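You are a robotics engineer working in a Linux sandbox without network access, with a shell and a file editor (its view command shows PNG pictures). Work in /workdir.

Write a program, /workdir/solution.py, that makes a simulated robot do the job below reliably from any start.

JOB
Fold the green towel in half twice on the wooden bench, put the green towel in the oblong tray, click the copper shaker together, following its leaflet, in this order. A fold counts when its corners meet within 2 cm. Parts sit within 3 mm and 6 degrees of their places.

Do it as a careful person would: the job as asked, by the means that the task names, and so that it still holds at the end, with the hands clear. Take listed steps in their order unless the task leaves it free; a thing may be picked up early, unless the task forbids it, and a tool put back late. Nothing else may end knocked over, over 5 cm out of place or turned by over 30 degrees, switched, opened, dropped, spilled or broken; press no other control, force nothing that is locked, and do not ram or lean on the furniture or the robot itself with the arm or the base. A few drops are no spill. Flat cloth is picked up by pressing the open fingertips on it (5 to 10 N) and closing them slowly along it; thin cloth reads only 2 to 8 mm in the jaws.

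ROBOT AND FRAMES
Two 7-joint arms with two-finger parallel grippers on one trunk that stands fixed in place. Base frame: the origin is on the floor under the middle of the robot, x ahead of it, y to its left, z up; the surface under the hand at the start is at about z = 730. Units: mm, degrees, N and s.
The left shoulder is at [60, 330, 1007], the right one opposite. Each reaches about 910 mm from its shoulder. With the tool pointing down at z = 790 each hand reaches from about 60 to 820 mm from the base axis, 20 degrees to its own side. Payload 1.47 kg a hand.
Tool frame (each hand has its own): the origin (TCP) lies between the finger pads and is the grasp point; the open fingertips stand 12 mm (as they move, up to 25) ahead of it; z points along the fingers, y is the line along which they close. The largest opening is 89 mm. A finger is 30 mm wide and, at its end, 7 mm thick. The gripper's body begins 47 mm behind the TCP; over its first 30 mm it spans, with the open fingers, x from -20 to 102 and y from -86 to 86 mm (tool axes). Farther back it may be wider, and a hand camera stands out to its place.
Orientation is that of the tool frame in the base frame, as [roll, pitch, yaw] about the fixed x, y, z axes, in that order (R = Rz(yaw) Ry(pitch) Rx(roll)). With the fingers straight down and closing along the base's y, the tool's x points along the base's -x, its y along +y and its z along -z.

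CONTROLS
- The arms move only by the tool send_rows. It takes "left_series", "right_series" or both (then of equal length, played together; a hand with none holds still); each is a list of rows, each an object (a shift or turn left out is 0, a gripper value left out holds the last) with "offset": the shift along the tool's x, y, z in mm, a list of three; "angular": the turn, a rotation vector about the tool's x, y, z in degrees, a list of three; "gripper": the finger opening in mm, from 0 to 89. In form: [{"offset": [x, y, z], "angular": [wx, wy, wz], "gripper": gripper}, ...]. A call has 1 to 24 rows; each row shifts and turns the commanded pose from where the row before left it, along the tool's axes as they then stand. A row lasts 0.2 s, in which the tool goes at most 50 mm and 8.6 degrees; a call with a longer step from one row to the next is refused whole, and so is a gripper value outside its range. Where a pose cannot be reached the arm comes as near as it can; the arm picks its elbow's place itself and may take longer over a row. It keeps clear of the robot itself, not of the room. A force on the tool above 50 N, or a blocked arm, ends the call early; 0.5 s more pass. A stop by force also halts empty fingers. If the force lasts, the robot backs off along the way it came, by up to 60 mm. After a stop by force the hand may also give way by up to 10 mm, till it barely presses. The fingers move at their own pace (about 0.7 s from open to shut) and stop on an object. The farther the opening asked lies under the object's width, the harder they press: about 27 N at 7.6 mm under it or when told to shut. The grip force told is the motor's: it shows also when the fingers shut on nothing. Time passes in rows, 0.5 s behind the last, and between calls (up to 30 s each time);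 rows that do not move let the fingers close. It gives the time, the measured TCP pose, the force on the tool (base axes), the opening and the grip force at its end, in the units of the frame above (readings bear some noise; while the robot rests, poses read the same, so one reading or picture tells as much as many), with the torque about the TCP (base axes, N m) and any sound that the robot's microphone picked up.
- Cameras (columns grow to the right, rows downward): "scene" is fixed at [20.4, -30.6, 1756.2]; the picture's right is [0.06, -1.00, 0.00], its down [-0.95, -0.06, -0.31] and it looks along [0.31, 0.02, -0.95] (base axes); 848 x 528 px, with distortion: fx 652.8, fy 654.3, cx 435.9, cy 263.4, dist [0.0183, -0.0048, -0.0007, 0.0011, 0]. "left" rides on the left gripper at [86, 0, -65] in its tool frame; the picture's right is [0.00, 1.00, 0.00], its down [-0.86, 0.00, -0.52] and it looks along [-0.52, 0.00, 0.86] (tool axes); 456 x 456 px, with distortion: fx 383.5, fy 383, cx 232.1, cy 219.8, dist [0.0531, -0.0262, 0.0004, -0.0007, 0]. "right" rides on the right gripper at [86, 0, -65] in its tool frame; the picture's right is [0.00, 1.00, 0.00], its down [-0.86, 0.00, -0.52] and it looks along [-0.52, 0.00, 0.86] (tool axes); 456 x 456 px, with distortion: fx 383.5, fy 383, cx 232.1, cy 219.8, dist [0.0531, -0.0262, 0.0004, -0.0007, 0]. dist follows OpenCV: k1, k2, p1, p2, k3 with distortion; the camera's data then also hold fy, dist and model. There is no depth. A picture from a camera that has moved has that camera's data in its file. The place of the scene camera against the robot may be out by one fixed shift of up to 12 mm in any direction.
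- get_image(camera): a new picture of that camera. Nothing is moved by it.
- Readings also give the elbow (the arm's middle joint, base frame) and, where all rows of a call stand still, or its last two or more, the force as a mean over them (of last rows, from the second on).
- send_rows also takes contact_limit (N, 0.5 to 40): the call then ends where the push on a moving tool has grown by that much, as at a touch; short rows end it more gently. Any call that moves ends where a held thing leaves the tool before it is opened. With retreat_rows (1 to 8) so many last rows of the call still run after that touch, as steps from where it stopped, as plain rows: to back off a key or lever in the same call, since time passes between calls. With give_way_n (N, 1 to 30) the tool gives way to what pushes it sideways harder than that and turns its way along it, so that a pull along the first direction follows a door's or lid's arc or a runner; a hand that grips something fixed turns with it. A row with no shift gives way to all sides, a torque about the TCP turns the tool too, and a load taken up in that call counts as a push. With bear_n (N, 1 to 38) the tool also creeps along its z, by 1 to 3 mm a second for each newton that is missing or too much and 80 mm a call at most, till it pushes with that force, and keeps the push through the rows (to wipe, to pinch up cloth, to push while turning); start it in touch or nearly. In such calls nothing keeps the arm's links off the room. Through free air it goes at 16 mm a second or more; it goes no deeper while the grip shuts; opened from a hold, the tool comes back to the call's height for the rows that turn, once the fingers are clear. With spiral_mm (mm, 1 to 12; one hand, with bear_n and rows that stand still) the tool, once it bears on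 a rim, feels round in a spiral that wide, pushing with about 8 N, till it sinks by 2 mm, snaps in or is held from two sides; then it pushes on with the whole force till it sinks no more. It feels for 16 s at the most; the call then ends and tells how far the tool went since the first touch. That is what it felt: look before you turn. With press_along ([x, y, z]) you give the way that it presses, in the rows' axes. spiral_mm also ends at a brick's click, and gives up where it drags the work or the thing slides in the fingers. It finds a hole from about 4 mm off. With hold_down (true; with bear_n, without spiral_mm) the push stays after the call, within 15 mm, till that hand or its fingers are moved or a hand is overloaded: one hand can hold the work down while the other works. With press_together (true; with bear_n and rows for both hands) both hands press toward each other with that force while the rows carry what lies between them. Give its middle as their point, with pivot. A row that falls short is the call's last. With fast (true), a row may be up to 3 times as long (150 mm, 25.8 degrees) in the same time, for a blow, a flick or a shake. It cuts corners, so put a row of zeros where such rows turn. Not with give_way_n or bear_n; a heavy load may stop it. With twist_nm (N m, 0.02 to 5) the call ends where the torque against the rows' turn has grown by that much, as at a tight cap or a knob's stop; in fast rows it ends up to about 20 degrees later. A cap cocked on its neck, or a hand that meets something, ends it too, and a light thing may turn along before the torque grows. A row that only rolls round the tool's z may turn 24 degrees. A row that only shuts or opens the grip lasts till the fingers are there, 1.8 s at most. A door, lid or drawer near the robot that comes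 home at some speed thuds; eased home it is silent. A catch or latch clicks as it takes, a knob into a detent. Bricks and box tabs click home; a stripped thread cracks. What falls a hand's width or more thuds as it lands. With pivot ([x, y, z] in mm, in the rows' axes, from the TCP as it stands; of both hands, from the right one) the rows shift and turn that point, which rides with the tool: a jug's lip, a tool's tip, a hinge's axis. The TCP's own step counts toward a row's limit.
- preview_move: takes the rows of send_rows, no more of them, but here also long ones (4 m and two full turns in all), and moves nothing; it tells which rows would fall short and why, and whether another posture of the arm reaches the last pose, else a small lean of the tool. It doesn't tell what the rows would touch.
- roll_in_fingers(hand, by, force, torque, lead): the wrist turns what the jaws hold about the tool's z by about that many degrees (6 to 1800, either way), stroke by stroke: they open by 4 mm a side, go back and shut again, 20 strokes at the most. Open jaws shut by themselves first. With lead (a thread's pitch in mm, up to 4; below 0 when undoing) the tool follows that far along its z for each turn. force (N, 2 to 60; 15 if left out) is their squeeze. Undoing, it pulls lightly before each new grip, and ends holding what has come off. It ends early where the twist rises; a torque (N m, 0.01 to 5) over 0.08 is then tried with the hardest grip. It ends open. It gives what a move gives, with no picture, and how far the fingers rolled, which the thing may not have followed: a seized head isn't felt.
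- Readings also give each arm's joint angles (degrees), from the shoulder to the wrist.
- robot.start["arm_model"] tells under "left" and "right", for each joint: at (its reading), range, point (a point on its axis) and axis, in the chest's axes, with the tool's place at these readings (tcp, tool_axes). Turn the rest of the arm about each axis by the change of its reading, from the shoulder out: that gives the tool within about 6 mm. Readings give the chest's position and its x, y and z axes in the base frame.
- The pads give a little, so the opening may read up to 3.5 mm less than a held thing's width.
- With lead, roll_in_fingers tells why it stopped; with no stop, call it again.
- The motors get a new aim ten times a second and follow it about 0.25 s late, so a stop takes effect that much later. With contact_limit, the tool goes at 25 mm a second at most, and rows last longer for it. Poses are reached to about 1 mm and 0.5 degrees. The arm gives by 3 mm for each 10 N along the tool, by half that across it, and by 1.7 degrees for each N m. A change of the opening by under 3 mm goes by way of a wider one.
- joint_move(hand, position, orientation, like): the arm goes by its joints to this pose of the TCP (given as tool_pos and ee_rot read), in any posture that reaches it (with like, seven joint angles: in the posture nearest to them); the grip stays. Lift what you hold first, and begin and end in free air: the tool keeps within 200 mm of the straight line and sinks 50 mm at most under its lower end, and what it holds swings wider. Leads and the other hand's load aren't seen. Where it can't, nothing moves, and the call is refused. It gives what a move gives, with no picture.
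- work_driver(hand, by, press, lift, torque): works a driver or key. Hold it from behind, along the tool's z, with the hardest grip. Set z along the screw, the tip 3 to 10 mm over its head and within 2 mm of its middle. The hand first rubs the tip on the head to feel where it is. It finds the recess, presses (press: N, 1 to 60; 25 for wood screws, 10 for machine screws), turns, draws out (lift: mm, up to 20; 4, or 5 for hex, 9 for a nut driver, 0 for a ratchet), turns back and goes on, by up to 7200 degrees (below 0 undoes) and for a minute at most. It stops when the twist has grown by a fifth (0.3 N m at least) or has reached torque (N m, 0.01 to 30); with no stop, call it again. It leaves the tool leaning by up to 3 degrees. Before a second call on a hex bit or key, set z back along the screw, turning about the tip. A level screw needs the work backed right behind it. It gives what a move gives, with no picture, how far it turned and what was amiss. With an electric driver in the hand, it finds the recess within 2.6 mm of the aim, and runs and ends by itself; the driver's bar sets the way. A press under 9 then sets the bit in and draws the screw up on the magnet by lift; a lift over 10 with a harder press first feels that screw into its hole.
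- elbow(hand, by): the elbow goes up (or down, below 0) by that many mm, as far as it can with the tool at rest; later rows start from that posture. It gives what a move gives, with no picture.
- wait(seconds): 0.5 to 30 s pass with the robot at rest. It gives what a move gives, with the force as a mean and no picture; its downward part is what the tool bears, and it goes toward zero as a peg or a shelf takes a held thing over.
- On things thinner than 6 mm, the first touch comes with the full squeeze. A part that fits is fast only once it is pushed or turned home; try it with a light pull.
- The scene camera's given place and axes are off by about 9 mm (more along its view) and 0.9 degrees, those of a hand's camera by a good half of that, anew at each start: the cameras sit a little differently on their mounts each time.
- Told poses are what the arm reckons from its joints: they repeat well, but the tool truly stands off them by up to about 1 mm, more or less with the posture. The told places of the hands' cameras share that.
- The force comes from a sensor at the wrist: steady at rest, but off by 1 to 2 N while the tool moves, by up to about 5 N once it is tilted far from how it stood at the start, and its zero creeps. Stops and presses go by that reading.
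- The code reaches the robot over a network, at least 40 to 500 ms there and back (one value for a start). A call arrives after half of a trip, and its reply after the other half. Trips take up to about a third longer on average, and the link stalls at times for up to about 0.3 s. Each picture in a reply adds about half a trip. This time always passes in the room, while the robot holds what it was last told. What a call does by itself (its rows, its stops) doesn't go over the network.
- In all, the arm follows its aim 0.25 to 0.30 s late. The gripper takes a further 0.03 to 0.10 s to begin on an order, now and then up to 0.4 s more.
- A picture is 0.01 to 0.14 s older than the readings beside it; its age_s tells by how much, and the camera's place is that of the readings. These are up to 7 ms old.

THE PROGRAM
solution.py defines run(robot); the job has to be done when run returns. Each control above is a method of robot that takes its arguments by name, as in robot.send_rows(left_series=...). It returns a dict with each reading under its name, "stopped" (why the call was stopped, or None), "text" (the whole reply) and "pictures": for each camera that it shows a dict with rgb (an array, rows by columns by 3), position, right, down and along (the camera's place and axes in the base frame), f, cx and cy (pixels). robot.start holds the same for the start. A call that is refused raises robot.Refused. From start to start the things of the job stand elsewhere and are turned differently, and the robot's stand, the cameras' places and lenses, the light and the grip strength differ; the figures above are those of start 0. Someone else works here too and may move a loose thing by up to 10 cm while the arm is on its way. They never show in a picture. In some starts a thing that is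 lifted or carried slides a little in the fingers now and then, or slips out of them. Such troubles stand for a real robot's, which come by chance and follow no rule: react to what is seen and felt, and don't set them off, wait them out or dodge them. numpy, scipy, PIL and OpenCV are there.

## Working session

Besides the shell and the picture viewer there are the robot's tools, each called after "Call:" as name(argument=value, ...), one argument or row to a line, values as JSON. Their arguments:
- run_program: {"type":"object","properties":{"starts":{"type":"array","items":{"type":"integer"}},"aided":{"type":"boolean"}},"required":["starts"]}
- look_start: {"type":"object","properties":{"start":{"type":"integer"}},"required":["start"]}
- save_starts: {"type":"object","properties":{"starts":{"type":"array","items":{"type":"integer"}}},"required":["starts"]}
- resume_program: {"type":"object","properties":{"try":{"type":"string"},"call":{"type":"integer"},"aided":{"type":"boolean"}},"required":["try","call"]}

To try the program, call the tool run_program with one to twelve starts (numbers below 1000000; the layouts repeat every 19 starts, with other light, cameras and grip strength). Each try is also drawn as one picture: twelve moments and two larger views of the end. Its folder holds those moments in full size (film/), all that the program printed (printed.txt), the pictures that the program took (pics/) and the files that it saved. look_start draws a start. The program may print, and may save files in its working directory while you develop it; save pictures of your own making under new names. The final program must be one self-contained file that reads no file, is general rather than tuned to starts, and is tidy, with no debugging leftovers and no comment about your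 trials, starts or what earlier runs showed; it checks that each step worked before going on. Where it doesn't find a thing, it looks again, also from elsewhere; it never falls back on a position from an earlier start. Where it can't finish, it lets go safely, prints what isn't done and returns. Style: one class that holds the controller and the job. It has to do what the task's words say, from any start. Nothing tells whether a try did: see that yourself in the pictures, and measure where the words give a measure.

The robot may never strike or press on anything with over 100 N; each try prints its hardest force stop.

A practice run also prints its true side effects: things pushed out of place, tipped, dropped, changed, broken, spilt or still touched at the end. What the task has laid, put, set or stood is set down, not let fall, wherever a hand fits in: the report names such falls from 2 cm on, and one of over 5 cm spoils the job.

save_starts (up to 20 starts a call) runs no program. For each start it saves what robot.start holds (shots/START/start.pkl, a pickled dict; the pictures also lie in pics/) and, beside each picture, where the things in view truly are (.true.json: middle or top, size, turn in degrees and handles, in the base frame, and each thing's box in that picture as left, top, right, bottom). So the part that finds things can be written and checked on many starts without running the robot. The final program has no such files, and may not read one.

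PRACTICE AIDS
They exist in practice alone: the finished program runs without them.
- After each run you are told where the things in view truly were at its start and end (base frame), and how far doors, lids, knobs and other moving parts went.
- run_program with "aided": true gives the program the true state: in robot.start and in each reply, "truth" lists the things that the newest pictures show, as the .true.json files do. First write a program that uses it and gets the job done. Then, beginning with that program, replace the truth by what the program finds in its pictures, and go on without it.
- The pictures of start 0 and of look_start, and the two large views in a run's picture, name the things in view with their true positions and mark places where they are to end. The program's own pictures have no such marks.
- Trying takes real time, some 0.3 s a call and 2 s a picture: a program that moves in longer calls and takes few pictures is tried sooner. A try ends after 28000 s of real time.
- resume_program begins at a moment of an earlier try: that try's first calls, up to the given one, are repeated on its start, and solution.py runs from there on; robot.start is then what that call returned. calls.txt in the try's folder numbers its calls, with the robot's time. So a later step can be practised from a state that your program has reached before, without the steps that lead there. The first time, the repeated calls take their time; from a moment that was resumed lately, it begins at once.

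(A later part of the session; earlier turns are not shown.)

```bash
cd /workdir/dev; cat b2_parts.py e_shaker.py
```

```text
# ---------------------------------------------------------------- seeing the shaker's parts

def ramp(value, low, high):
    return np.clip((value - low) / (high - low), 0.0, 1.0).astype(np.float32)


def colour_maps(view):
    """How much each pixel looks like each material, judged against the wood in the same picture."""
    red, yellow, light = chroma(view.rgb, 0.8)
    wood = (red > 0.03) & (red < 0.35) & (yellow > 0.18) & (yellow < 0.55) & (light > 3.9)
    if wood.mean() < 0.01:
        wood[:] = True
    red, yellow, light = (channel - np.median(channel[wood]) for channel in (red, yellow, light))
    grey = ramp(red + yellow, -0.13, -0.28) * ramp(red, -0.38, -0.3)
    return {"copper": ramp(red, 0.08, 0.25),
            "black": ramp(light, -0.55, -0.85) * ramp(red, 0.2, 0.05) * ramp(red, -0.55, -0.4),
            "dyed": ramp(red, -0.3, -0.38),
            "pale": grey * ramp(light, -0.95, -0.7)}


def silhouette(view, rings, places, count=32):
    """Points on the outline of a thing at each of `places`, and the ways out from it, on the bench's plane.

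    Each ring is level and has a radius, a height and perhaps an x and y shift from the thing's place.
    """
    normals = circle(count)
    radius, height, shifts = rings[:, 0], rings[:, 1], rings[:, 2:] if rings.shape[1] > 2 else 0.0
    zoom = (view.position[2] - BENCH_Z) / (view.position[2] - BENCH_Z - height)
    centres = view.position[:2] + (places[:, None] + shifts - view.position[:2]) * zoom[:, None]
    outermost = np.argmax(centres @ normals.T + (radius * zoom)[:, None], axis=1)
    rim = np.take_along_axis(centres, outermost[..., None], 1) + (radius * zoom)[outermost][..., None] * normals
    return rim, normals


def likeness(view, colour, rings, places):
    """For each place, how well the outline of these rings parts the given colour from others, from 0 to 1."""
    rim, normals = silhouette(view, rings, places)
    inner, close, outer = (sample(view, at_height(rim + way * normals, BENCH_Z), colour) for way in (-3.5, -1.0, 2.5))
    core = sample(view, at_height((rim + rim.mean(1, keepdims=True)) / 2, BENCH_Z), colour)
    return np.maximum(np.maximum(inner, close) - outer, 0).mean(1) * (0.8 + 0.2 * core.mean(1))


def fit_lip(view, part, place, foot):
    """`place` moved so that the part's lip falls on its edge in the picture, and the share of it that does."""
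    image = cv2.GaussianBlur(view.rgb.astype(np.float32) @ np.float32(part.mix), (0, 0), 0.7)
    rings, ways = np.add(part.lip, (0, foot)), np.arange(-4.0, 4.1, 0.25)
    for _ in range(3):
        rim, normals = silhouette(view, rings, place[None], 72)
        moved = silhouette(view, rings, place + np.eye(2), 72)[0]
        slopes = np.column_stack([*((moved - rim) * normals).sum(-1), np.ones(72)])
        profiles = sample(view, at_height(rim[0][:, None] + ways[:, None] * normals[:, None], BENCH_Z), image)
        rises = np.maximum(np.gradient(profiles, axis=1), 1e-3)
        weights = (rises / rises.max(1, keepdims=True)) ** 6
        edges = weights @ ways / weights.sum(1)
        trust = ramp(rises.max(1), 0.0, np.median(rises.max(1)) / 2)
        fit = least_squares(lambda x: trust * (slopes @ x - edges), np.zeros(3), loss="cauchy", f_scale=0.4)
        place = place + fit.x[:2]
    return place, np.mean(trust * (np.abs(slopes @ fit.x - edges) < 0.8))


def outline_rings(part, stacked):
    """The rings of the part on the bench, or of all that has its colour once it tops the shaker."""
    if not stacked:
        return np.array(part.rings, float)
    below = PARTS[:PARTS.index(part) + 1]
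    return np.concatenate([np.add(other.rings, (0, other.seat)) for other in below if other.colour == part.colour])


def see_parts(views, parts, top, around, span, least):
    """The places of those `parts` that stand upright within `span` of `around`; `top` tops the shaker."""
    colours = [colour_maps(view) for view in views]
    grid = plan_grid(np.asarray(around) - span, (2 * span, 2 * span), BENCH_Z, min(3.0, span / 12))
    found = {}
    for part in parts:
        rings = outline_rings(part, part == top)
        middles = grid + [0.0, 0.0, rings[-len(part.rings):, 1].mean()]
        likely = sum(sample(view, middles, cv2.blur(colour[part.colour], (61, 61)))
                     for view, colour in zip(views, colours)) > 0.05
        for place in found.values():
            likely &= np.linalg.norm(grid[..., :2] - place, axis=2) > 25 + part.rings[0][0]
        places = grid[likely][:30000, :2]
        if len(places):
            scores = [likeness(view, colour[part.colour], rings, places) for view, colour in zip(views, colours)]
            scores = np.sort(scores, axis=0)[-2:].mean(0)
            DBG(part.name, places[np.argmax(scores)], scores.max())
            if scores.max() > least:
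                found[part.name] = places[np.argmax(scores)]
    return found


def fallen_rings(part, tilt, toward):
    """The part as rings of no radius when its top is tipped by `tilt` toward a bearing; the last is its waist."""
    waist = min(part.hold + 4, part.rings[-1][1] / 2)
    points = [at_height(radius * circle(18), height - waist) for radius, height in part.rings] + [np.zeros((1, 3))]
    x, y, z = Rotation.from_euler("yz", [tilt, toward], degrees=True).apply(np.concatenate(points)).T
    return np.column_stack([0 * z, z - z.min(), x, y])


def waist_grasp(part, tilt, place, heading, pitch):
    """The pose, pitched toward its heading, whose fingertips hold the tipped part by its waist, clear of the bench."""
    lowest = 8 * direction(pitch)[0] + 15 * abs(direction(pitch)[1]) + 2
    p = pose(place, BENCH_Z + max(fallen_rings(part, tilt, 0.0)[-1, 1], lowest), heading, lean(heading, pitch))
    p[:3] -= axes(p)[:, 2] * (tips(part.size) - 8)
    return p


def see_lie(views, part, around, span):
    """How the part most likely lies within `span` of `around`: (likeness, tilt, bearing of its top, x, y)."""
    colours = [colour_maps(view)[part.colour] for view in views]

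    def best(places, tilts, bearings):
        choices = []
        for tilt in tilts:
            for toward in bearings if tilt % 180 else [0.0]:
                scores = [likeness(view, colour, fallen_rings(part, tilt, toward), places)
                          for view, colour in zip(views, colours)]
                scores = np.average(np.sort(scores, axis=0), axis=0, weights=[1, 3, 3])
                choices.append((scores.max(), tilt, toward, *places[np.argmax(scores)]))
        DBG("lie", part.name, *[f"{t}:{max(c[0] for c in choices if c[1] == t):.2f}" for t in tilts])
        return max(choices)

    grid = plan_grid(np.asarray(around) - span, (2 * span, 2 * span), BENCH_Z + part.rings[-1][1] / 3, 3.0)
    filled = cv2.blur(sum(sample(view, grid, colour) for view, colour in zip(views, colours)), (7, 7)) > 1.4
    DBG("filled", filled.sum())
    if not filled.any():
        return 0.0, 0, 0.0, *around
    _, tilt, toward, *place = best(grid[filled][:30000, :2], (0,) + part.rests, np.arange(0.0, 360.0, 15.0))
    places = plan_grid(np.subtract(place, 4), (9, 9), 0.0)[..., :2].reshape(-1, 2)
    return best(places, [tilt], toward + np.arange(-12.0, 13.0, 3.0))


def is_marked(view, part, place):
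    """Whether the part's upper face, seen from overhead, has narrow dark marks: holes, or the gap inside a rim."""
    grid = plan_grid(place - 40.0, (80, 80), BENCH_Z + part.rings[-1][1], 0.5)
    light = chroma(sample(view, grid))[2]
    face = np.linalg.norm(grid[..., :2] - place, axis=2) < 15.0
    dark = cv2.morphologyEx(light, cv2.MORPH_BLACKHAT, disc(6))[face]
    DBG("marks", part.name, np.percentile(dark, [80, 90, 95]))
    return bool(np.percentile(dark, 90) > 0.15)


def see_leaflet(view, around):
    """Points of the bench that the leaflet stands on or hides, beyond `around`."""
    grid = plan_grid(np.asarray(around) - [0.0, 350.0], (400, 700), BENCH_Z, 2.0)
    colours = colour_maps(view)
    paper = (sample(view, grid, colours["pale"] - cv2.dilate(colours["dyed"], disc(5))) > 0.3).astype(np.uint8)
    outlines = cv2.findContours(cv2.morphologyEx(paper, cv2.MORPH_OPEN, disc(1)), cv2.RETR_EXTERNAL,
                                cv2.CHAIN_APPROX_NONE)[0]
    sheets = [line[:, 0] for line in outlines if cv2.contourArea(line) > 1500]
    return np.concatenate([np.zeros((0, 2))] + [grid[line[:, 1], line[:, 0], :2] for line in sheets])


def see_tray(view, around):
    """The tray's middle and axes, found by its dark rim, or None; `left` runs across it."""
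    origin, scale, half = np.asarray(around) - 400.0, 2.0, 88
    colours = colour_maps(view)
    dark = sample(view, plan_grid(origin, (800, 800), TRAY_RIM_Z, scale), colours["black"] - 0.5)
    best = (0.0, 0.0, (0, 0))
    for turn in np.arange(-90.0, 90.0, 1.5):
        beyond = off_tray(SimpleNamespace(middle=np.zeros(2), ahead=direction(turn)),
                          plan_grid((-half * scale,) * 2, (2 * half * scale,) * 2, 0.0, scale)[..., :2])
        template = np.float32(-beyond * np.exp(-(beyond / 3.5) ** 2))
        _, score, _, place = cv2.minMaxLoc(cv2.matchTemplate(dark, template / template.clip(0).sum(), cv2.TM_CCORR))
        best = max(best, (score, turn, place))
    score, turn, place = best
    DBG("tray", score)
    if score < 0.4:
        return None
    return SimpleNamespace(middle=origin + np.add(place, half) * scale, ahead=direction(turn), left=direction(turn + 90))


def off_tray(tray, points):
    """How far these points lie outside the tray's rim; below 0 inside it."""
    offsets = (points - tray.middle) @ np.column_stack([tray.ahead, across(tray.ahead)])
    over = np.abs(offsets) - TRAY_SIZE / 2 + TRAY_CORNER
    return np.linalg.norm(over.clip(0), axis=-1) + over.max(-1).clip(None, 0) - TRAY_CORNER


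def see_bench_edge(towel):
    """The x at which the bench ends between the towel and the robot."""
    near = towel.outline[:, 0].min() - 5
    strip = sample(towel.view, plan_grid((near - 120, towel.middle[1] - 120), (120, 240), BENCH_Z))
    profile = np.log(np.median(strip, axis=0)[::-1] + 6.0)
    return near + 5 - np.argmax(np.append(np.abs(profile - profile[0]).max(1) > 0.25, True))

    # ------------------------------------------------------------ finding the shaker's parts

    def find_parts(self, top, around):
        """Look for the shaker, built up to `top`, and the parts to come; gives the next one's tilt and bearing."""
        wanted = PARTS[PARTS.index(top):]
        self.places, best, lie = {}, 0.5, (0, 0.0)
        for shift in ((0, 0), (0, 250), (0, -250), (-100, 100)):
            spot = np.asarray(around) + shift
            out = self.azimuth("right", spot)
            views = [make_view(self.view_from_above("right", spot, height, out + turn, slant), self.mount["right"])
                     for height, turn, slant in ((400, -110, 27.0), (480, 0, 0.0), (400, 110, 27.0))]
            if not len(self.leaflet):
                self.leaflet = see_leaflet(views[1], spot)
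            self.places = {**see_parts(views, wanted[:1] + wanted[2:], top, spot, 330, 0.5), **self.places}
            for part in wanted[1:2]:
                score, tilt, toward, *place = see_lie(views, part, spot, 330)
                if score > best:
                    best, lie, self.places[part.name] = score, (tilt, toward), np.array(place)
                self.pt(f"found {best:.2f} {lie} {len(self.places)}", part)
            if top.name in self.places and (best > 0.72 or top == PARTS[-1]):
                break
        return lie

    def overhead(self, part, stacked, heading):
        """The pose that has the right hand's camera straight above the part."""
        p = pose((0, 0), 0, heading, lean(heading, 14.0))
        camera = at_height(self.places[part.name], BENCH_Z + max(outline_rings(part, stacked)[-1, 1] + 190, 255))
        p[:3] = camera - axes(p) @ CAMERA_PLACE
        return p

    def sight(self, part, stacked, heading):
        """Take the part's exact place from overhead; gives that view, or None if the part is no longer there."""
        self.rise(["right"], CLEAR)
        self.swing("right", self.overhead(part, stacked, heading))
        view = self.look("right")
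        found = see_parts([view], [part], part if stacked else None, self.places[part.name], 15, 0.6)
        place, share = fit_lip(view, part, (found or self.places)[part.name], part.seat * stacked)
        if share < (0.45 if found else 0.6):
            self.pt(f"unseen share {share:.2f}", part)
            return None
        self.places[part.name] = place
        self.pt(f"sight share {share:.2f}", part)
        return view

    def is_between_fingers(self, part):
        return bool(see_parts([self.look("right")], [part], None, self.where("right")[:2], 6, 0.35))

    def is_over_shaker(self):
        """Whether the boot's black wall shows where it must if the shaker stands under the right hand."""
        view, here = self.look("right"), self.where("right")
        wall = here[:2] + PARTS[0].size / 2 * direction(here[3] + np.arange(-60, 61, 10)).T
        return sample(view, at_height(wall, BENCH_Z + 12)[None], colour_maps(view)["black"]).mean() > 0.45

    def obstacles(self, top, held=None):
        """Points on the leaflet, on the shaker as built up to `top`, and on the loose parts but the held one."""
        points = [at_height(self.leaflet[::4] + [0.35 * up, 0.0], BENCH_Z + up) for up in range(0, 241, 40)]
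        for part in PARTS:
            if part.name in self.places and part != held:
                height = outline_rings(part, part == top)[-1, 1]
                points += [at_height(self.places[part.name] + part.size / 2 * circle(16), BENCH_Z + up)
                           for up in np.linspace(0, height, 5)]
        return np.concatenate(points)

    # ------------------------------------------------------------ handling the shaker's parts

    def holds(self, part, slack=5.0):
        return abs(self.width("right") - part.size) < slack and self.state["right_grasp_force"] > 5

    def settle(self, p):
        """Bring the right hand to the pose, and once or twice more if it stops beside it."""
        for _ in range(3):
            if not self.move({"right": [(p, None)]}, step=20):
                return False
            if distance(self.where("right"), p) < 0.6:
                break
        return True

    def lower(self, p, step=2.0, force=4.0):
        """Take the right hand gently toward the pose; True if it meets something on the way."""
        before = self.state["right_force"][2]
        free = self.move({"right": [(p, None)]}, step=step, contact_limit=force)
        return not free or self.state["right_force"][2] - before > 2.5

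    def pick(self, part, grasp, upright):
        """Come down to the pose and grip the part; False if it is not in the hand then."""
        self.move({"right": [(pose(grasp, BENCH_Z + CLEAR, grasp[3], grasp[4:]), part.size + 18)]})
        if self.lower(shifted(grasp, z=15), 20) or self.lower(grasp, 5) or not self.settle(grasp):
            return False
        if upright and not self.is_between_fingers(part):
            return False
        self.move({"right": [(self.where("right"), part.size + gap) for gap in (4, -20, -20)]})
        self.pt(f"gripped w{self.width('right')}", part)
        return self.holds(part, 5.0 if upright else 13.0)

    def let_go(self, part):
        """Open the right hand a little wider than the part and take it straight up."""
        self.grip(["right"], part.size + 18)
        self.rise(["right"], CLEAR)

    def choose_grasp(self, part, top, failed):
        """The upright grasp with most room at the part and at the shaker, and that room."""
        here, there, points = self.places[part.name], self.places[top.name], self.obstacles(top, part)
        out, z = self.azimuth("right", (here + there) / 2), BENCH_Z + part.hold + tips(part.size)

        def merit(heading):
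            gaps = (room(pose(here, z, heading), part.size + 18, points),
                    room(pose(there, z + part.seat, heading), part.size + 18, self.obstacles(top, top)))
            wrist = min(distance(place - 100 * direction(heading), self.shoulder["right"]) for place in (here, there))
            tried = sum(abs(wrap(heading - other, 180)) < 30 for other in failed)
            return 4 * min(*gaps, 8) + 2 * min(*gaps, 30) + min(wrist, 220) / 2 - 20 * tried - abs(heading - out) / 15

        for heading in sorted(out + np.arange(-140, 141, 10), key=merit, reverse=True) + [out]:
            if all(self.posture("right", self.overhead(thing, thing == top, heading))[1] < 2 for thing in (part, top)):
                break
        return pose(here, z, heading), room(pose(here, z, heading), part.size + 18, points)

    def stand_aside(self, part, top, tilt, toward, clearing):
        """Set a fallen or hemmed-in part down in the clear, turned as far toward upright as the hand can.

        The hand takes it with the camera dipped and sets it down with the camera raised, pointing across
        the arm, which keeps the wrist off the bench. Gives the bearing of its top, should it still lie.
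        """
        here, points = self.places[part.name], self.obstacles(top, part)
        out, opening = self.azimuth("right", here), part.size + 18
        headings = toward + np.array([0, -20, 20, 180, 160, 200]) if tilt % 180 else out + np.arange(-150, 151, 15)
        wanted = max((tilt - rest for rest in (0,) + part.rests if 0 < tilt - rest <= 100), default=min(tilt, 100))
        plans = []
        for heading in headings:
            askew = abs(wrap(heading - toward)) if tilt % 180 else 0.0
            for dip in (0, 14, 21, 28):
                turn = wanted if askew < 90 and dip + RAISE >= wanted else 0
                grasp = waist_grasp(part, tilt, here, heading, -dip)
                gap = room(grasp, opening, points)
                cost = dip / 4 + abs(wrap(askew, 180)) / 2 + abs(wrap(heading - out)) / 30
                if abs(wrap(heading - out)) < 165:
                    plans.append((5 * min(gap, 5) + min(gap, 20) + turn / 3 - cost, grasp, dip, turn, askew > 90))
        plans.sort(key=lambda plan: -plan[0])
        _, grasp, dip, turn, backward = next((p for p in plans if self.posture("right", p[1])[1] < 2), plans[0])
        rests = [waist_grasp(part, tilt - turn, spot, self.azimuth("right", spot) - 85, turn - dip)
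                 for spot in clearing + [(x, y) for y in (-100, -50, 0, 50) for x in (-40, 20)]]
        rest = max(rests, key=lambda p: min(room(p, opening, points), 40)
                   - abs(distance(p, self.shoulder["right"]) - 530) / 5)
        DBG("aside", tilt, toward, grasp[3], dip, turn, room(grasp, opening, points), rest[:3])

        self.rise(["right"])
        self.swing("right", pose(grasp, BENCH_Z + 220, grasp[3], grasp[4:]))
        level = grasp[2] + max(outline_rings(top, True)[-1, 1] + 15, 55)
        way = [shifted(grasp, z=8), pose(grasp, level, grasp[3]), pose(rest, level, rest[3]), shifted(rest, z=40)]
        if self.pick(part, grasp, False):
            self.move({"right": [(p, None) for p in way]}, step=20)
            self.pt("turned", part)
            if self.holds(part, 13.0):
                self.lower(shifted(self.where("right"), z=rest[2] - 15 - self.where("right")[2]), 3.0, 3.0)
                self.pt(f"set {self.where('right')[2] - rest[2]:.1f}", part)
        self.let_go(part)
        self.pt("left", part)
        return rest[3] + 180 * backward

    def insert(self, part, top, grasp):
        """Carry the held part over the shaker and lower it into its seat; False if it has not gone in."""
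        rim = pose(self.places[top.name] + self.bias(part), grasp[2] + outline_rings(top, True)[-1, 1], grasp[3])
        lifted, high = shifted(grasp, z=55), max(rim[2] + 16, grasp[2] + 55)
        beside = shifted(lifted, unit((rim - grasp)[:2]) * max(distance(grasp, rim) - 90, 0))
        if min(room(p, part.size, self.obstacles(top, part)) for p in np.linspace(lifted, beside, 8)) < 15:
            beside = lifted
        way = [shifted(grasp, z=8), lifted, beside, pose(beside, high, rim[3]), pose(rim, high, rim[3])]
        way = self.drop(part, way)
        if not (self.move({"right": [(p, None) for p in way]}, step=20) and self.holds(part)):
            return False
        if high > rim[2] + 20 and self.lower(shifted(rim, z=16), 10):
            return False
        if not (self.settle(shifted(rim, z=12)) and self.is_over_shaker()):
            return False
        snaps = self.snaps
        if not (self.lower(shifted(rim, z=-20)) and self.holds(part)):
            return False
        self.pt(f"touch {self.where('right')[2] - rim[2]:.1f}", part, top)
        seated = max(self.where("right")[2], rim[2]) - 4.5
        if self.where("right")[2] > seated and self.snaps == snaps:
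            self.move({"right": [(self.where("right"), None)] * 6}, bear_n=9, spiral_mm=4)
            self.pt(f"spiral {self.where('right')[2] - rim[2]:.1f}", part, top)
        return self.snaps > snaps or self.where("right")[2] <= seated and self.holds(part)

    def put_back(self, part, grasp):
        """Set the part down where it came from, if the hand still holds it, and take the hand away."""
        here = self.where("right")
        if self.holds(part, 13.0) and here[2] > grasp[2] + 2:
            self.move({"right": [(pose(p, max(here[2] + 25, grasp[2] + 60), here[3]), None) for p in (here, grasp)]},
                      step=20)
            if self.holds(part, 13.0) and not self.lower(shifted(grasp, z=20), 10):
                self.lower(shifted(grasp, z=-4))
        self.let_go(part)

    def press_home(self, part, heading, snaps):
        """Press on the part till it snaps, if it is one that does; True if its top then stands where it should."""
        level = BENCH_Z + outline_rings(part, True)[-1, 1] + tips(10)
        p = pose(self.places[part.name], level, heading)
        self.grip(["right"], 10)
        self.move({"right": [(pose(p, BENCH_Z + CLEAR, heading), None)]})
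        if self.settle(shifted(p, z=16)) and self.is_over_shaker() and self.lower(shifted(p, z=-6)):
            for force in (18, 28, 36) if part.snaps else (6,):
                self.move({"right": [(self.where("right"), None)] * 10}, bear_n=force)
                if self.snaps > snaps:
                    break
        miss = self.where("right")[2] - level
        self.rise(["right"], CLEAR)
        self.pt(f"pressed {miss:.1f} snaps {self.snaps - snaps}", part)
        return abs(miss) < 3 and (self.snaps > snaps or not part.snaps)

    # ------------------------------------------------------------ the shaker's steps

    def bring_part(self, part, top, around, clearing):
        """Get the part into its seat on the shaker that is built up to `top`; gives the hand's heading there."""
        failed, stand, lie, laid = [], None, (0, 0.0), None
        for attempt in range(12):
            stand = self.places.get(top.name, stand)
            if attempt or not {part.name, top.name} <= set(self.places):
                lie = self.find_parts(top, around)
            if failed and not lie[0] and distance(self.places.get(part.name, stand), stand) < 6:
                # It has slipped from the fingers and is not on the bench: it may have fallen into its seat.
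                self.places[part.name] = self.places.get(top.name, stand)
                if self.sight(part, True, failed[-1]):
                    return failed[-1]
                del self.places[part.name]
            if not {part.name, top.name} <= set(self.places):
                raise RuntimeError(f"the {top.name} and the {part.name} are not both seen")
            grasp, gap = self.choose_grasp(part, top, failed)
            DBG("grasp", part.name, grasp[3], gap)
            if not lie[0] and gap > 2:
                view = self.sight(top, True, grasp[3]) and self.sight(part, False, grasp[3])
                if view and part.marked not in (None, is_marked(view, part, self.places[part.name])):
                    lie = (180, 0.0)
                else:
                    grasp[:2] = self.places[part.name]
                    if view and self.pick(part, grasp, True) and self.insert(part, top, grasp):
                        self.places[part.name] = self.where("right")[:2]
                        self.let_go(part)
                        return grasp[3]
                    self.put_back(part, grasp)
                    failed.append(grasp[3])
                    continue
            if part.marked is not None and laid is not None:
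                # Its outline is the same from both ends: the top is the one toward which it was laid.
                lie = (lie[0], laid + wrap(lie[1] - laid, 180))
            laid = self.stand_aside(part, top, *lie, clearing)
        raise RuntimeError(f"the {part.name} does not go into its place")

    def build_shaker(self, around, clearing):
        self.park("left")
        self.places = {}
        for top, part in zip(PARTS, PARTS[1:]):
            snaps = self.snaps
            heading = self.bring_part(part, top, around, clearing)
            self.places.pop(top.name, None)
            for attempt in range(3):
                if attempt and not self.sight(part, True, heading):
                    self.find_parts(part, around)
                if top == PARTS[0] or part.name in self.places and self.press_home(part, heading, snaps):
                    break
            else:
                raise RuntimeError(f"the {part.name} does not sit home")
```

```bash
cd /workdir/dev; cat h_dev.py; cat st.py; cat ed.py; cat sm.sh
```

```text
import time, pickle
class Dev(Job):
    npic=0; ncall=0; t0=time.time()
    def __init__(s,robot):
        s.k=start_id(robot)
        if 'arm_model' not in robot.start: robot.start['arm_model']=ARM
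        super().__init__(robot); s.truth={}; s.learn(robot.start)
    def learn(s,reply):
        for t in reply.get('truth') or []: s.truth[t['name']]=t
    def tagof(s):
        import sys
        f=sys._getframe(2); n=[]
        while f and len(n)<2:
            if f.f_code.co_name not in('call','move','swing','picture','look','<listcomp>','<dictcomp>'): n.append(f.f_code.co_name)
            f=f.f_back
        return '<'.join(n)
    def call(s,control,**a):
        tag=s.tagof()
        try: reply=super().call(control,**a)
        except s.robot.Refused as e:
            print('REFUSED',tag,control,str(e)[:300]); raise
        s.learn(reply); s.ncall+=1
        if control=='get_image':
            cam=a['camera']; p=dict(reply['pictures'][cam]); s.npic+=1
            name=f'p{s.npic:03d}_{cam}'
            cv2.imwrite(name+'.png',p.pop('rgb')[...,::-1])
            pickle.dump(dict(cam=p,state={k:v for k,v in s.state.items() if k not in('pictures','truth','arm_model')},truth=dict(s.truth),tag=tag,mount=s.mount[cam]),open(name+'.pkl','wb'))
            print(f'#{s.ncall} PIC',name,tag)
        elif control!='preview_move':
            hs=[h for h in HANDS if h+'_series' in a or a.get('hand')==h]
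            L=reply; I=lambda v:[int(round(x)) for x in v]
            print(f"#{s.ncall} [{tag}] {'' if control=='send_rows' else control}{'B' if 'bear_n' in a else ''} t={L['time_s']}",' | '.join(f"{h[0]} {np.round(s.where(h)[:3],1).tolist()} {I(s.where(h)[3:])} F{L[h+'_force']} w{L[h+'_grip_width']} g{L[h+'_grasp_force']} J{I(L[h+'_joint angles'])} M{L[h+'_moment']}" for h in hs))
            ex=[l for l in L['text'].split('\n') if not l.startswith(("left_","right_","chest","time_s","left joints","right joints"))]
            if ex: print('    !!',' / '.join(ex)[:500])
        return reply
    def corners(s):
        return np.array(s.truth['green towel']['own_corners'],float) if 'green towel' in s.truth else np.zeros((4,3))
    def note(s,tag):
        if 'green towel' not in s.truth: return 0
        if not any(t['name']=='green towel' for t in s.state.get('truth') or []): tag+='(stale)'
        t=s.truth['green towel']; C=s.corners(); d=max(np.linalg.norm(a-b) for a in C for b in C); e=max(distance(a,b) for a in C for b in C)
        I=lambda v:[int(round(x)) for x in v]
        print('  towel',tag,'NL',I(C[1]),'FL-NL',I(C[0]-C[1]),'NR-NL',I(C[2]-C[1]),'FR-NR',I(C[3]-C[2]),'top',int(t.get('top_z',0)),'open',t['lies_open'],'span',round(d),round(e))
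        return d
    def pt(s,tag,*ps):
        o=[]
        for p in ps:
            t=s.truth.get(NAMES[p.name])
            if t: o.append(f"{p.name} {[int(x) for x in t['centre'][:2]+t['foot_top_z']]} t{t['tilt']}"+(f" err{(s.places[p.name]-t['centre'][:2]).round(1).tolist()}" if tag[:2] in('si','su') else ''))
        print('  parts',tag,' | '.join(o))
    V={}; dropped=()
    def bring_part(s,part,top,around,clearing):
        n=s.V.get('tip',{}).get(part.name,0)
        if n:
            if not {part.name,top.name}<=set(s.places): s.find_parts(top,around)
            pts=s.obstacles(top,part); here=s.places[part.name]; out=s.azimuth('right',here); spot=clearing+[0,-70]; az=s.azimuth('right',spot)-85
            g=max((waist_grasp(part,0,here,h,-28) for h in out+np.arange(-120,121,15)),key=lambda p:min(room(p,part.size+18,pts),20)-abs(p[3]-out)/30)
            for i in range(n):
                s.rise(['right']); s.swing('right',pose(g,950,g[3],g[4:])); r=waist_grasp(part,(91,180)[i],spot,az,(63,68)[i])
                if s.pick(part,g,False):
                    s.move({'right':[(p,None) for p in(shifted(g,z=8),pose(g,900,g[3]),pose(r,900,az),shifted(r,z=40))]},step=20); s.lower(shifted(r,z=-15),3,3)
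                s.let_go(part); s.pt('INJECT',part); g=waist_grasp(part,91,np.array(s.truth[NAMES[part.name]]['centre'][:2]),az,-21)
            s.places={}
        return super().bring_part(part,top,around,clearing)
    def drop(s,part,way):
        how=s.V.get('drop',{}).get(part.name)
        if how is None or part.name in s.dropped: return way
        s.dropped+=(part.name,); g=way[0]
        if how==0: pts=[(p,None) for p in way[:2]]+[((way[1]*2+way[2])/3,None),(way[2],89),(way[2],89)]
        else:
            a=pose(g,g[2]+110,g[3],lean(g[3],how)); pts=[(g,None),(pose(g,a[2],g[3]),None),(a,None),(a,89),(a,89)]
        s.move({'right':pts},step=20); s.move({'right':[(s.where('right'),part.size-20)]*6}); s.pt('INJECT',part)
        return [s.where('right')]
    def note_tray(s,t):
        if 'tray' in s.truth: print('  tray err',(t.middle-s.truth['tray']['top'][:2]).round(),round(bearing(t.ahead)-wrap(s.truth['tray']['yaw']+90,180)),s.truth['tray']['top'][:2])
    def bias(s,part): return s.V.get('off',0)*direction(s.k*47+PARTS.index(part)*100)
def DBG(*a): print('   dbg',*[np.round(x,2) if not isinstance(x,str) else x for x in a])
NAMES=dict(boot='shaker boot',tin='shaker tin',strainer='strainer',dome='shaker dome',cap='shaker cap')
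FF=0.8; TWIST=0
"""st.py RUN...: corner offsets (FL, FR, NR against NL) per stage"""
import re,sys,glob,numpy as np
def P(l):
    v=[eval(x) for x in re.findall(r'(?:NL|NR) (\[[^\]]*\])',l)]; NL,FL,NR,FR=map(np.array,v); return NL,np.array([FL,NR+FR,NR]),int(l.split()[-2])
S={k:[] for k in('FOLD1','FOLD2','pre','TRAY')}; verbose='-v' in sys.argv
for r in [a for a in sys.argv[1:] if a!='-v']:
  for d in sorted(glob.glob(f'/workdir/runs/{r}_*')):
    g={}; ty=None
    for l in open(d+'/log.txt'):
        if 'tray err' in l: ty=eval(l[l.rindex('['):])
        if not l.startswith('  towel'): continue
        t=l.split()[1].replace('(stale)','')
        if t in('FOLD1','FOLD2','TRAY'): g[t]=P(l)
        if t=='slid' and 'FOLD2' in g: g['pre']=P(l)
    if 'FOLD1' in g: o=g['FOLD1'][1]; g['FOLD1']=(0,np.array([o[0],o[1]-o[2],0*o[2]]),int(max(np.linalg.norm(o[0]),np.linalg.norm(o[1]-o[2]))))
    for k in g: S[k].append(np.append(g[k][1].ravel(),g[k][2]))
    if 'TRAY' in g: print(d.split('/')[-1].replace('start',''),'spans',[g[k][2] for k in S],'NL in tray',(g['TRAY'][0]-[*ty,730]).astype(int),*([str(g[k][1].tolist()).replace(' ','') for k in('pre','TRAY')] if verbose else []))
np.set_printoptions(precision=1,suppress=True,linewidth=150)
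for k,v in S.items(): print(k,len(v),'mean',np.mean(v,0),'sd',np.std(v,0))
def sub(f,*prs):
    s=open(f).read()
    for a,b in zip(prs[::2],prs[1::2]):
        assert a in s,(f,a); s=s.replace(a,b)
    open(f,'w').write(s)
#!/bin/bash
# sm.sh RUN regex [starts]: matching log lines, compact
cd /workdir; R=$1; X=$2; shift 2; L="$@"; [ -z "$L" ] && L=$(ls -d runs/${R}_* | sed 's/.*start//')
for k in $L; do echo "== $k"; grep -E "$X" runs/${R}_start$k/log.txt | sed -E 's/, /,/g; s/^ +(towel|dbg|parts) / /; s/ open [0-9.]+//; s/FL-NL |NR-NL |FR-NR |NL //g; s/ top / z/; s/ span / s/; s/ J\[.*//; s/ +/ /g' | cut -c1-${W:-130}; done
```

```bash
cd /workdir/dev; python3 st.py -v 031 032 035; cat f2s.py; python3 f2s.py 031 032 035 | cut -c1-150; cat g10.py g11.py
```

```text
031_1 spans [8, 12, 12, 9] NL in tray [-105  -60    5] [[1,-7,1],[2,-5,3],[8,-6,7]] [[-2,-3,2],[-1,-3,3],[5,-2,7]]
031_14 spans [15, 15, 15, 14] NL in tray [-100  -67    5] [[-2,-13,1],[-8,-7,2],[-1,0,9]] [[-9,-4,6],[-10,7,3],[-2,8,10]]
031_16 spans [9, 12, 12, 8] NL in tray [-96 -58   5] [[1,-7,1],[2,-12,2],[0,-4,8]] [[-1,-4,2],[0,-7,3],[0,-3,7]]
031_17 spans [9, 15, 15, 40] NL in tray [-93 -97  13] [[-1,-6,1],[-6,1,4],[-1,6,10]] [[-1,22,-5],[-5,38,-4],[1,40,0]]
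031_7 spans [10, 21, 20, 17] NL in tray [-101  -61    5] [[0,-8,1],[2,-13,1],[14,-12,8]] [[-4,2,1],[-2,-2,3],[10,-2,9]]
032_1 spans [12, 15, 14, 14] NL in tray [-97 -59   5] [[-2,-5,2],[-12,-6,5],[-7,0,9]] [[-4,-2,1],[-14,-2,3],[-7,-2,7]]
032_11 spans [11, 14, 13, 15] NL in tray [-99 -57   5] [[-1,-9,1],[-9,-4,4],[-1,1,9]] [[-5,-3,2],[-14,2,4],[-4,5,10]]
032_17 spans [11, 15, 15, 8] NL in tray [-98 -63   5] [[1,-10,1],[1,-13,3],[7,-11,8]] [[-3,2,1],[-4,-2,3],[2,1,7]]
032_18 spans [8, 11, 11, 8] NL in tray [-93 -71   5] [[1,-7,1],[-2,-5,2],[6,-7,6]] [[-3,-1,2],[-5,-1,3],[3,-3,5]]
032_2 spans [17, 15, 14, 13] NL in tray [-100  -53    5] [[-3,-5,1],[-10,-2,4],[-4,7,9]] [[-5,-2,2],[-13,0,3],[-7,7,9]]
032_4 spans [15, 14, 14, 17] NL in tray [-103  -67    5] [[-2,-12,0],[-4,-10,2],[3,-3,10]] [[-3,2,1],[-5,4,2],[5,13,10]]
032_6 spans [14, 14, 15, 13] NL in tray [-99 -53   5] [[-1,-13,0],[-6,-13,3],[1,-5,6]] [[-5,6,2],[-11,7,3],[-4,9,5]]
032_8 spans [9, 11, 10, 9] NL in tray [-95 -67   5] [[0,-6,2],[2,-7,3],[6,-5,7]] [[-4,-2,2],[-3,0,3],[2,2,7]]
032_9 spans [10, 9, 10, 9] NL in tray [-102  -64    5] [[0,-8,2],[-5,-6,6],[2,-1,7]] [[-3,0,2],[-7,1,5],[0,4,7]]
035_0 spans [14, 12, 13, 15] NL in tray [-97 -59   5] [[1,-13,2],[-3,-8,4],[3,-2,8]] [[-4,-4,2],[-9,3,3],[-5,9,9]]
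035_12 spans [8, 12, 11, 11] NL in tray [-103  -65    5] [[2,-6,1],[2,-3,5],[8,-2,8]] [[-2,-1,2],[-1,1,3],[4,7,7]]
035_13 spans [8, 8, 9, 27] NL in tray [-94 -96  24] [[0,-4,2],[0,2,3],[4,2,7]] [[-3,5,-5],[0,21,-13],[3,25,-10]]
035_16 spans [11, 23, 23, 16] NL in tray [-95 -65   5] [[-2,-4,2],[6,-14,3],[17,-14,7]] [[-6,0,1],[0,-5,5],[8,-3,8]]
035_3 spans [12, 12, 12, 9] NL in tray [-102  -59    5] [[1,-10,1],[0,-11,3],[4,-6,9]] [[-3,0,2],[-4,-2,3],[2,1,9]]
035_5 spans [8, 9, 10, 16] NL in tray [-88 -71   5] [[2,-7,2],[-4,-8,4],[2,-7,7]] [[-4,4,1],[-13,8,3],[-8,8,5]]
035_7 spans [13, 13, 12, 15] NL in tray [-100  -59    5] [[-4,-4,2],[-8,0,4],[-4,6,8]] [[-7,1,2],[-13,4,3],[-8,9,9]]
FOLD1 24 mean [-5.7 -0.2  6.3 -5.8  9.5  6.4  0.   0.   0.  15.4] sd [ 6.5  4.1  2.4  9.4 10.   3.9  0.   0.   0.  12.7]
FOLD2 21 mean [-7.6  0.4  1.3 -6.8  3.   3.3 -2.8 -2.8  8.  13.4] sd [3.1 1.8 0.6 4.8 5.  1.2 5.7 5.8 1.1 3.5]
pre 21 mean [-0.4 -7.8  1.3 -2.9 -6.9  3.3  3.2 -3.   8.  13.3] sd [1.6 2.9 0.6 4.8 4.7 1.2 5.6 5.6 1.1 3.2]
TRAY 21 mean [-3.9  0.9  1.2 -6.4  3.4  2.1  0.   6.3  6.5 14.4] sd [ 1.9  5.5  2.3  5.   9.6  3.8  5.1 10.   4.3  7.2]
import re,sys,glob,numpy as np
def P(l):
    v=[eval(x) for x in re.findall(r'(?:NL|NR) (\[[^\]]*\])',l)]; NL,FL,NR,FR=map(np.array,v); return np.array([FL,NR+FR,NR]),int(l.split()[-2])
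for r in sys.argv[1:]:
  for d in sorted(glob.glob(f'/workdir/runs/{r}_*')):
    st=0; o=''
    for l in open(d+'/log.txt'):
        if 'dbg rest' in l and st==1: o+=' r'+l.split()[2].split('.')[0]
        if not l.startswith('  towel'): continue
        if 'FOLD1' in l: st=1
        if st==1 and 'pinched' in l: o+=' p'+re.search(r'w\[([\d.]+)',l)[1]
        if 'FOLD2' in l: st=2; a,s=P(l); o+=f' F2 {a[1:,:2].tolist()} s{s} |'.replace(', ',',')
        if st==2 and 'slid' in l: a,s=P(l)
        if st==2 and 'pinched' in l: o+=' p'+re.search(r'w\[([\d.]+)',l)[1]
        if st==2 and 'lifted' in l: b,s=P(l); o+=' l'+re.search(r'w([\d.]+)',l)[1]+str((b-a)[:,1].tolist()).replace(' ','')
        if st==2 and 'TRAY' in l: b,s=P(l); o+=' T'+str((b-a)[:,1].tolist()).replace(' ','')+f's{s}'
    if o: print(d.split('/')[-1].replace('start',''),o[:150])
031_1  p6.4 r999 F2 [[-5,-2],[-6,-8]] s12 | p6.4 l6.4[-1,-2,-2] T[4,2,4]s9
031_14  p7.1 r999 F2 [[-7,9],[0,1]] s15 | p3.7 l3.7[0,2,0] T[-1,1,-1]s15 p6.5 l4.7[0,2,-6] T[9,14,8]s14
031_16  p6.4 r999 F2 [[-12,-2],[-4,0]] s12 | p5.1 l5.1[0,0,-3] T[3,5,1]s8
031_17  p8.4 r999 F2 [[0,6],[6,1]] s15 | p10.3 l10.3[0,-1,-2] T[0,-1,-1]s14 p11.8 l11.8[1,1,-2] T[0,0,-2]s13 p12.5 l12.5[0,-1,-7] T[0,-1,-4]s11 p12.5 
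031_7  p11.2 p10.0 p4.8 r999 F2 [[-13,-2],[-12,-15]] s21 | p6.4 l6.0[0,0,-1] T[10,11,10]s17
032_1  p8.3 r999 F2 [[-5,13],[1,8]] s15 | p6.7 l5.6[0,0,-3] T[3,4,-2]s14
032_11  p9.0 r999 F2 [[-4,9],[1,1]] s14 | p9.0 l7.7[-1,0,-3] T[6,6,4]s15
032_17  p7.2 r999 F2 [[-13,-1],[-10,-7]] s15 | p7.6 l7.2[0,-1,-2] T[12,11,12]s8
032_18  p8.4 r999 F2 [[-5,2],[-8,-4]] s11 | p11.6 l10.8[-1,-3,-5] T[6,4,4]s8
032_2  p7.6 r999 F2 [[-2,11],[7,5]] s15 | p8.8 l7.6[0,0,-3] T[3,2,0]s13
032_4  p5.6 r999 F2 [[-11,4],[-3,-2]] s14 | p12.0 l10.4[0,-2,-3] T[14,14,16]s17
032_6  p6.6 r999 F2 [[-13,5],[-4,-1]] s14 | p7.0 l7.0[1,0,-4] T[19,20,14]s13
032_8  p7.1 r999 F2 [[-7,-1],[-5,-5]] s11 | p12.8 l12.1[0,-1,-2] T[4,7,7]s9
032_9  p7.1 r999 F2 [[-6,4],[-1,-1]] s9 | p8.8 l7.1[0,-1,-3] T[8,7,5]s9
035_0  p7.2 r62 r37 F2 [[-8,4],[-2,-2]] s12 | p8.0 l7.2[0,-1,-3] T[9,11,11]s15
035_12  p6.4 r52 r83 F2 [[-4,-2],[-3,-8]] s12 | p9.2 l7.1[-1,-3,-3] T[5,4,9]s11
035_13  p8.5 r999 r94 F2 [[3,-1],[2,-4]] s8 | p10.5 l10.0[2,12,12] T[9,19,23]s27
035_16  p10.9 p3.5 r65 r45 F2 [[-14,-6],[-14,-17]] s23 | p8.3 l5.1[0,-1,-1] T[4,9,11]s16
035_3  p6.8 r57 r47 F2 [[-11,1],[-6,-4]] s12 | p11.2 l6.8[0,-1,-5] T[10,9,7]s9
035_5  p4.4 r68 r51 F2 [[-7,5],[-6,-1]] s9 | p10.5 l9.9[-1,0,-2] T[11,16,15]s16
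035_7  p6.0 r73 r39 F2 [[1,8],[8,4]] s13 | p9.2 l6.4[1,0,-2] T[5,4,3]s15
def run(robot):
    s=Dev(robot); s.V=VAR
    x,y,yaw=VAR['tray']; a=direction(yaw); tray=SimpleNamespace(middle=np.array([x,y],float),ahead=a,left=across(a))
    a=s.where('left'); P=VAR['P']
    s.move({'left':[(pose(a[:2]+20*tray.left,BENCH_Z+P[0][1]+tips(0),a[3]),0.0)]},step=10); s.note(f"up w{s.width('left')}")
    for y,h in P:
        s.move({'left':[(pose(tray.middle+y*tray.left,BENCH_Z+h+tips(0),a[3]),0.0)]},step=VAR.get('step',10)); s.note(f"drag {y} {h} w{s.width('left')}")
    end=tray.middle+VAR['end']*tray.left
    s.lay({'left':end},tray.left,TRAY_FLOOR_Z+9)
    s.survey_towel('left',end-30*tray.left,4)
def run(robot):
    s=Dev(robot); s.V=VAR
    a=s.where('left'); c=np.array([560.,60.]); z=BENCH_Z+110
    s.move({'left':[(pose(c,z+25,a[3]),0),(pose(c,z+25,-120),0)]},step=15,turn=6); s.note(f"w{s.width('left')}")
    p=s.where('left'); tip=p[:3]+axes(p)[:,2]*22
    def see(hd,sl,d):
        q=view_pose(tip[:2],d*np.cos(np.radians(sl)),hd,sl); q[2]+=tip[2]-BENCH_Z; print(q.round(),s.posture('right',q)[1])
        try: s.call('joint_move',hand='right',position=q[:3].tolist(),like=s.posture('right',q)[0].tolist(),orientation=Rotation.from_matrix(axes(q)).as_euler('xyz',degrees=True).tolist())
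        except robot.Refused: pass
        s.picture('right')
    s.move({'left':[(pose(c,z+25,-175,lean(-85,35)),0)]},step=15,turn=6)
    p=s.where('left'); tip=p[:3]+axes(p)[:,2]*22
    see(95,-50,185); see(60,-50,185); see(130,-50,185)
```

```bash
cd /workdir/dev; cat tr.py | head -30; python3 tr.py 027 028 029 | cut -c1-140; grep -h -m1 "" ../runs/027_*/log.txt | cut -c1-150
```

```text
"""tr.py RUN...: transfer statistics"""
import re,sys,glob,numpy as np
def P(l):
    v=[eval(x) for x in re.findall(r'(?:NL|NR) (\[[^\]]*\])',l)]; NL,FL,NR,FR=map(np.array,v); return FL,NR,NR+FR,int(re.search(r'top (\d+)',l)[1]),int(l.split()[-2])
for r in sys.argv[1:]:
  for d in sorted(glob.glob(f'/workdir/runs/{r}_*')):
    L=open(d+'/log.txt').read().split('\n'); on=False; o=''; w=''
    for l in L:
        if 'slide<lay_in_tray' in l or 'TRANSFER' in l: on=True
        if not on: continue
        if l.startswith('#') and ' w' in l: pw=w; w=re.search(r' w([\d.]+)',l); w=w and w[1]
        if 'dbg try' in l: o+=' '+l.split('try')[1].replace(' ','')
        if not l.startswith('  towel'): continue
        if 'slid' in l: a=P(l); o+=f' s{a[4]}'
        if 'pinched' in l: o+=' |p'+re.search(r'w\[([\d.]+)',l)[1]
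        if 'lifted' in l: o+=' l'+re.search(r'w([\d.]+)',l)[1]
        if 'down' in l: o+=f' d{w}'
        if re.search('TRAY|IRON|FLAT',l): b=P(l); o+=f' {l[8]}{[int(b[k][1]-a[k][1]) for k in (0,2,1)]} z{b[3]} s{b[4]}'.replace(', ',','); a=b
    if o: print(d.split('/')[-1].replace('start',''),o)
028_1  s23 |p7.2 l4.8 d4.8 T[17,15,15] z765 s22 |p7.7 l4.0 d4.8 T[2,5,4] z774 s22
028_13  s11 |p7.5 l4.0 d4.0 T[10,8,10] z774 s17
028_15  s18 |p7.1 l4.4 d4.4 T[17,19,18] z775 s22
028_18  s38 |p9.1 l7.2 d7.2 T[17,19,25] z776 s46
028_3  s14 |p5.5 l4.4 d4.4 T[10,16,17] z772 s16
028_6  s13 |p11.3 l11.3 d11.3 T[17,17,20] z778 s14
029_1  s27 |p3.5 l3.5 d3.5 T[-1,-3,-5] z753 s29 |p7.7 l5.1 d5.1 T[10,13,13] z774 s17
029_11  s37 |p11.2 l10.2 d10.2 T[11,18,22] z775 s34
029_12  s12 |p7.6 l7.1 d7.1 T[11,11,11] z761 s10
029_17  s101 |p6.1 l5.3 d5.3 T[5,-35,6] z773 s102
029_18  s19 |p7.2 l6.1 d6.1 T[12,9,7] z777 s14
029_8  s32 |p4.1 l4.1 d4.1 T[10,12,13] z776 s33
029_9  s18 |p10.8 l10.8 d10.8 T[9,22,42] z771 s32 |p6.9 l3.2 d3.2 T[-3,-2,-3] z781 s31
0 {'D3': 26}
14 {'D3': 46, 'F3': 10, 't3': 1}
16 {'D3': 36, 'F3': 10, 't3': 0}
2 {'D3': 32, 'lift': 38}
4 {'D3': 40}
5 {'D3': 46, 'lift': 38}
7 {'D3': 32, 'lane': 25}
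9 {'D3': 40, 'lane': 25, 'lift': 60}
```

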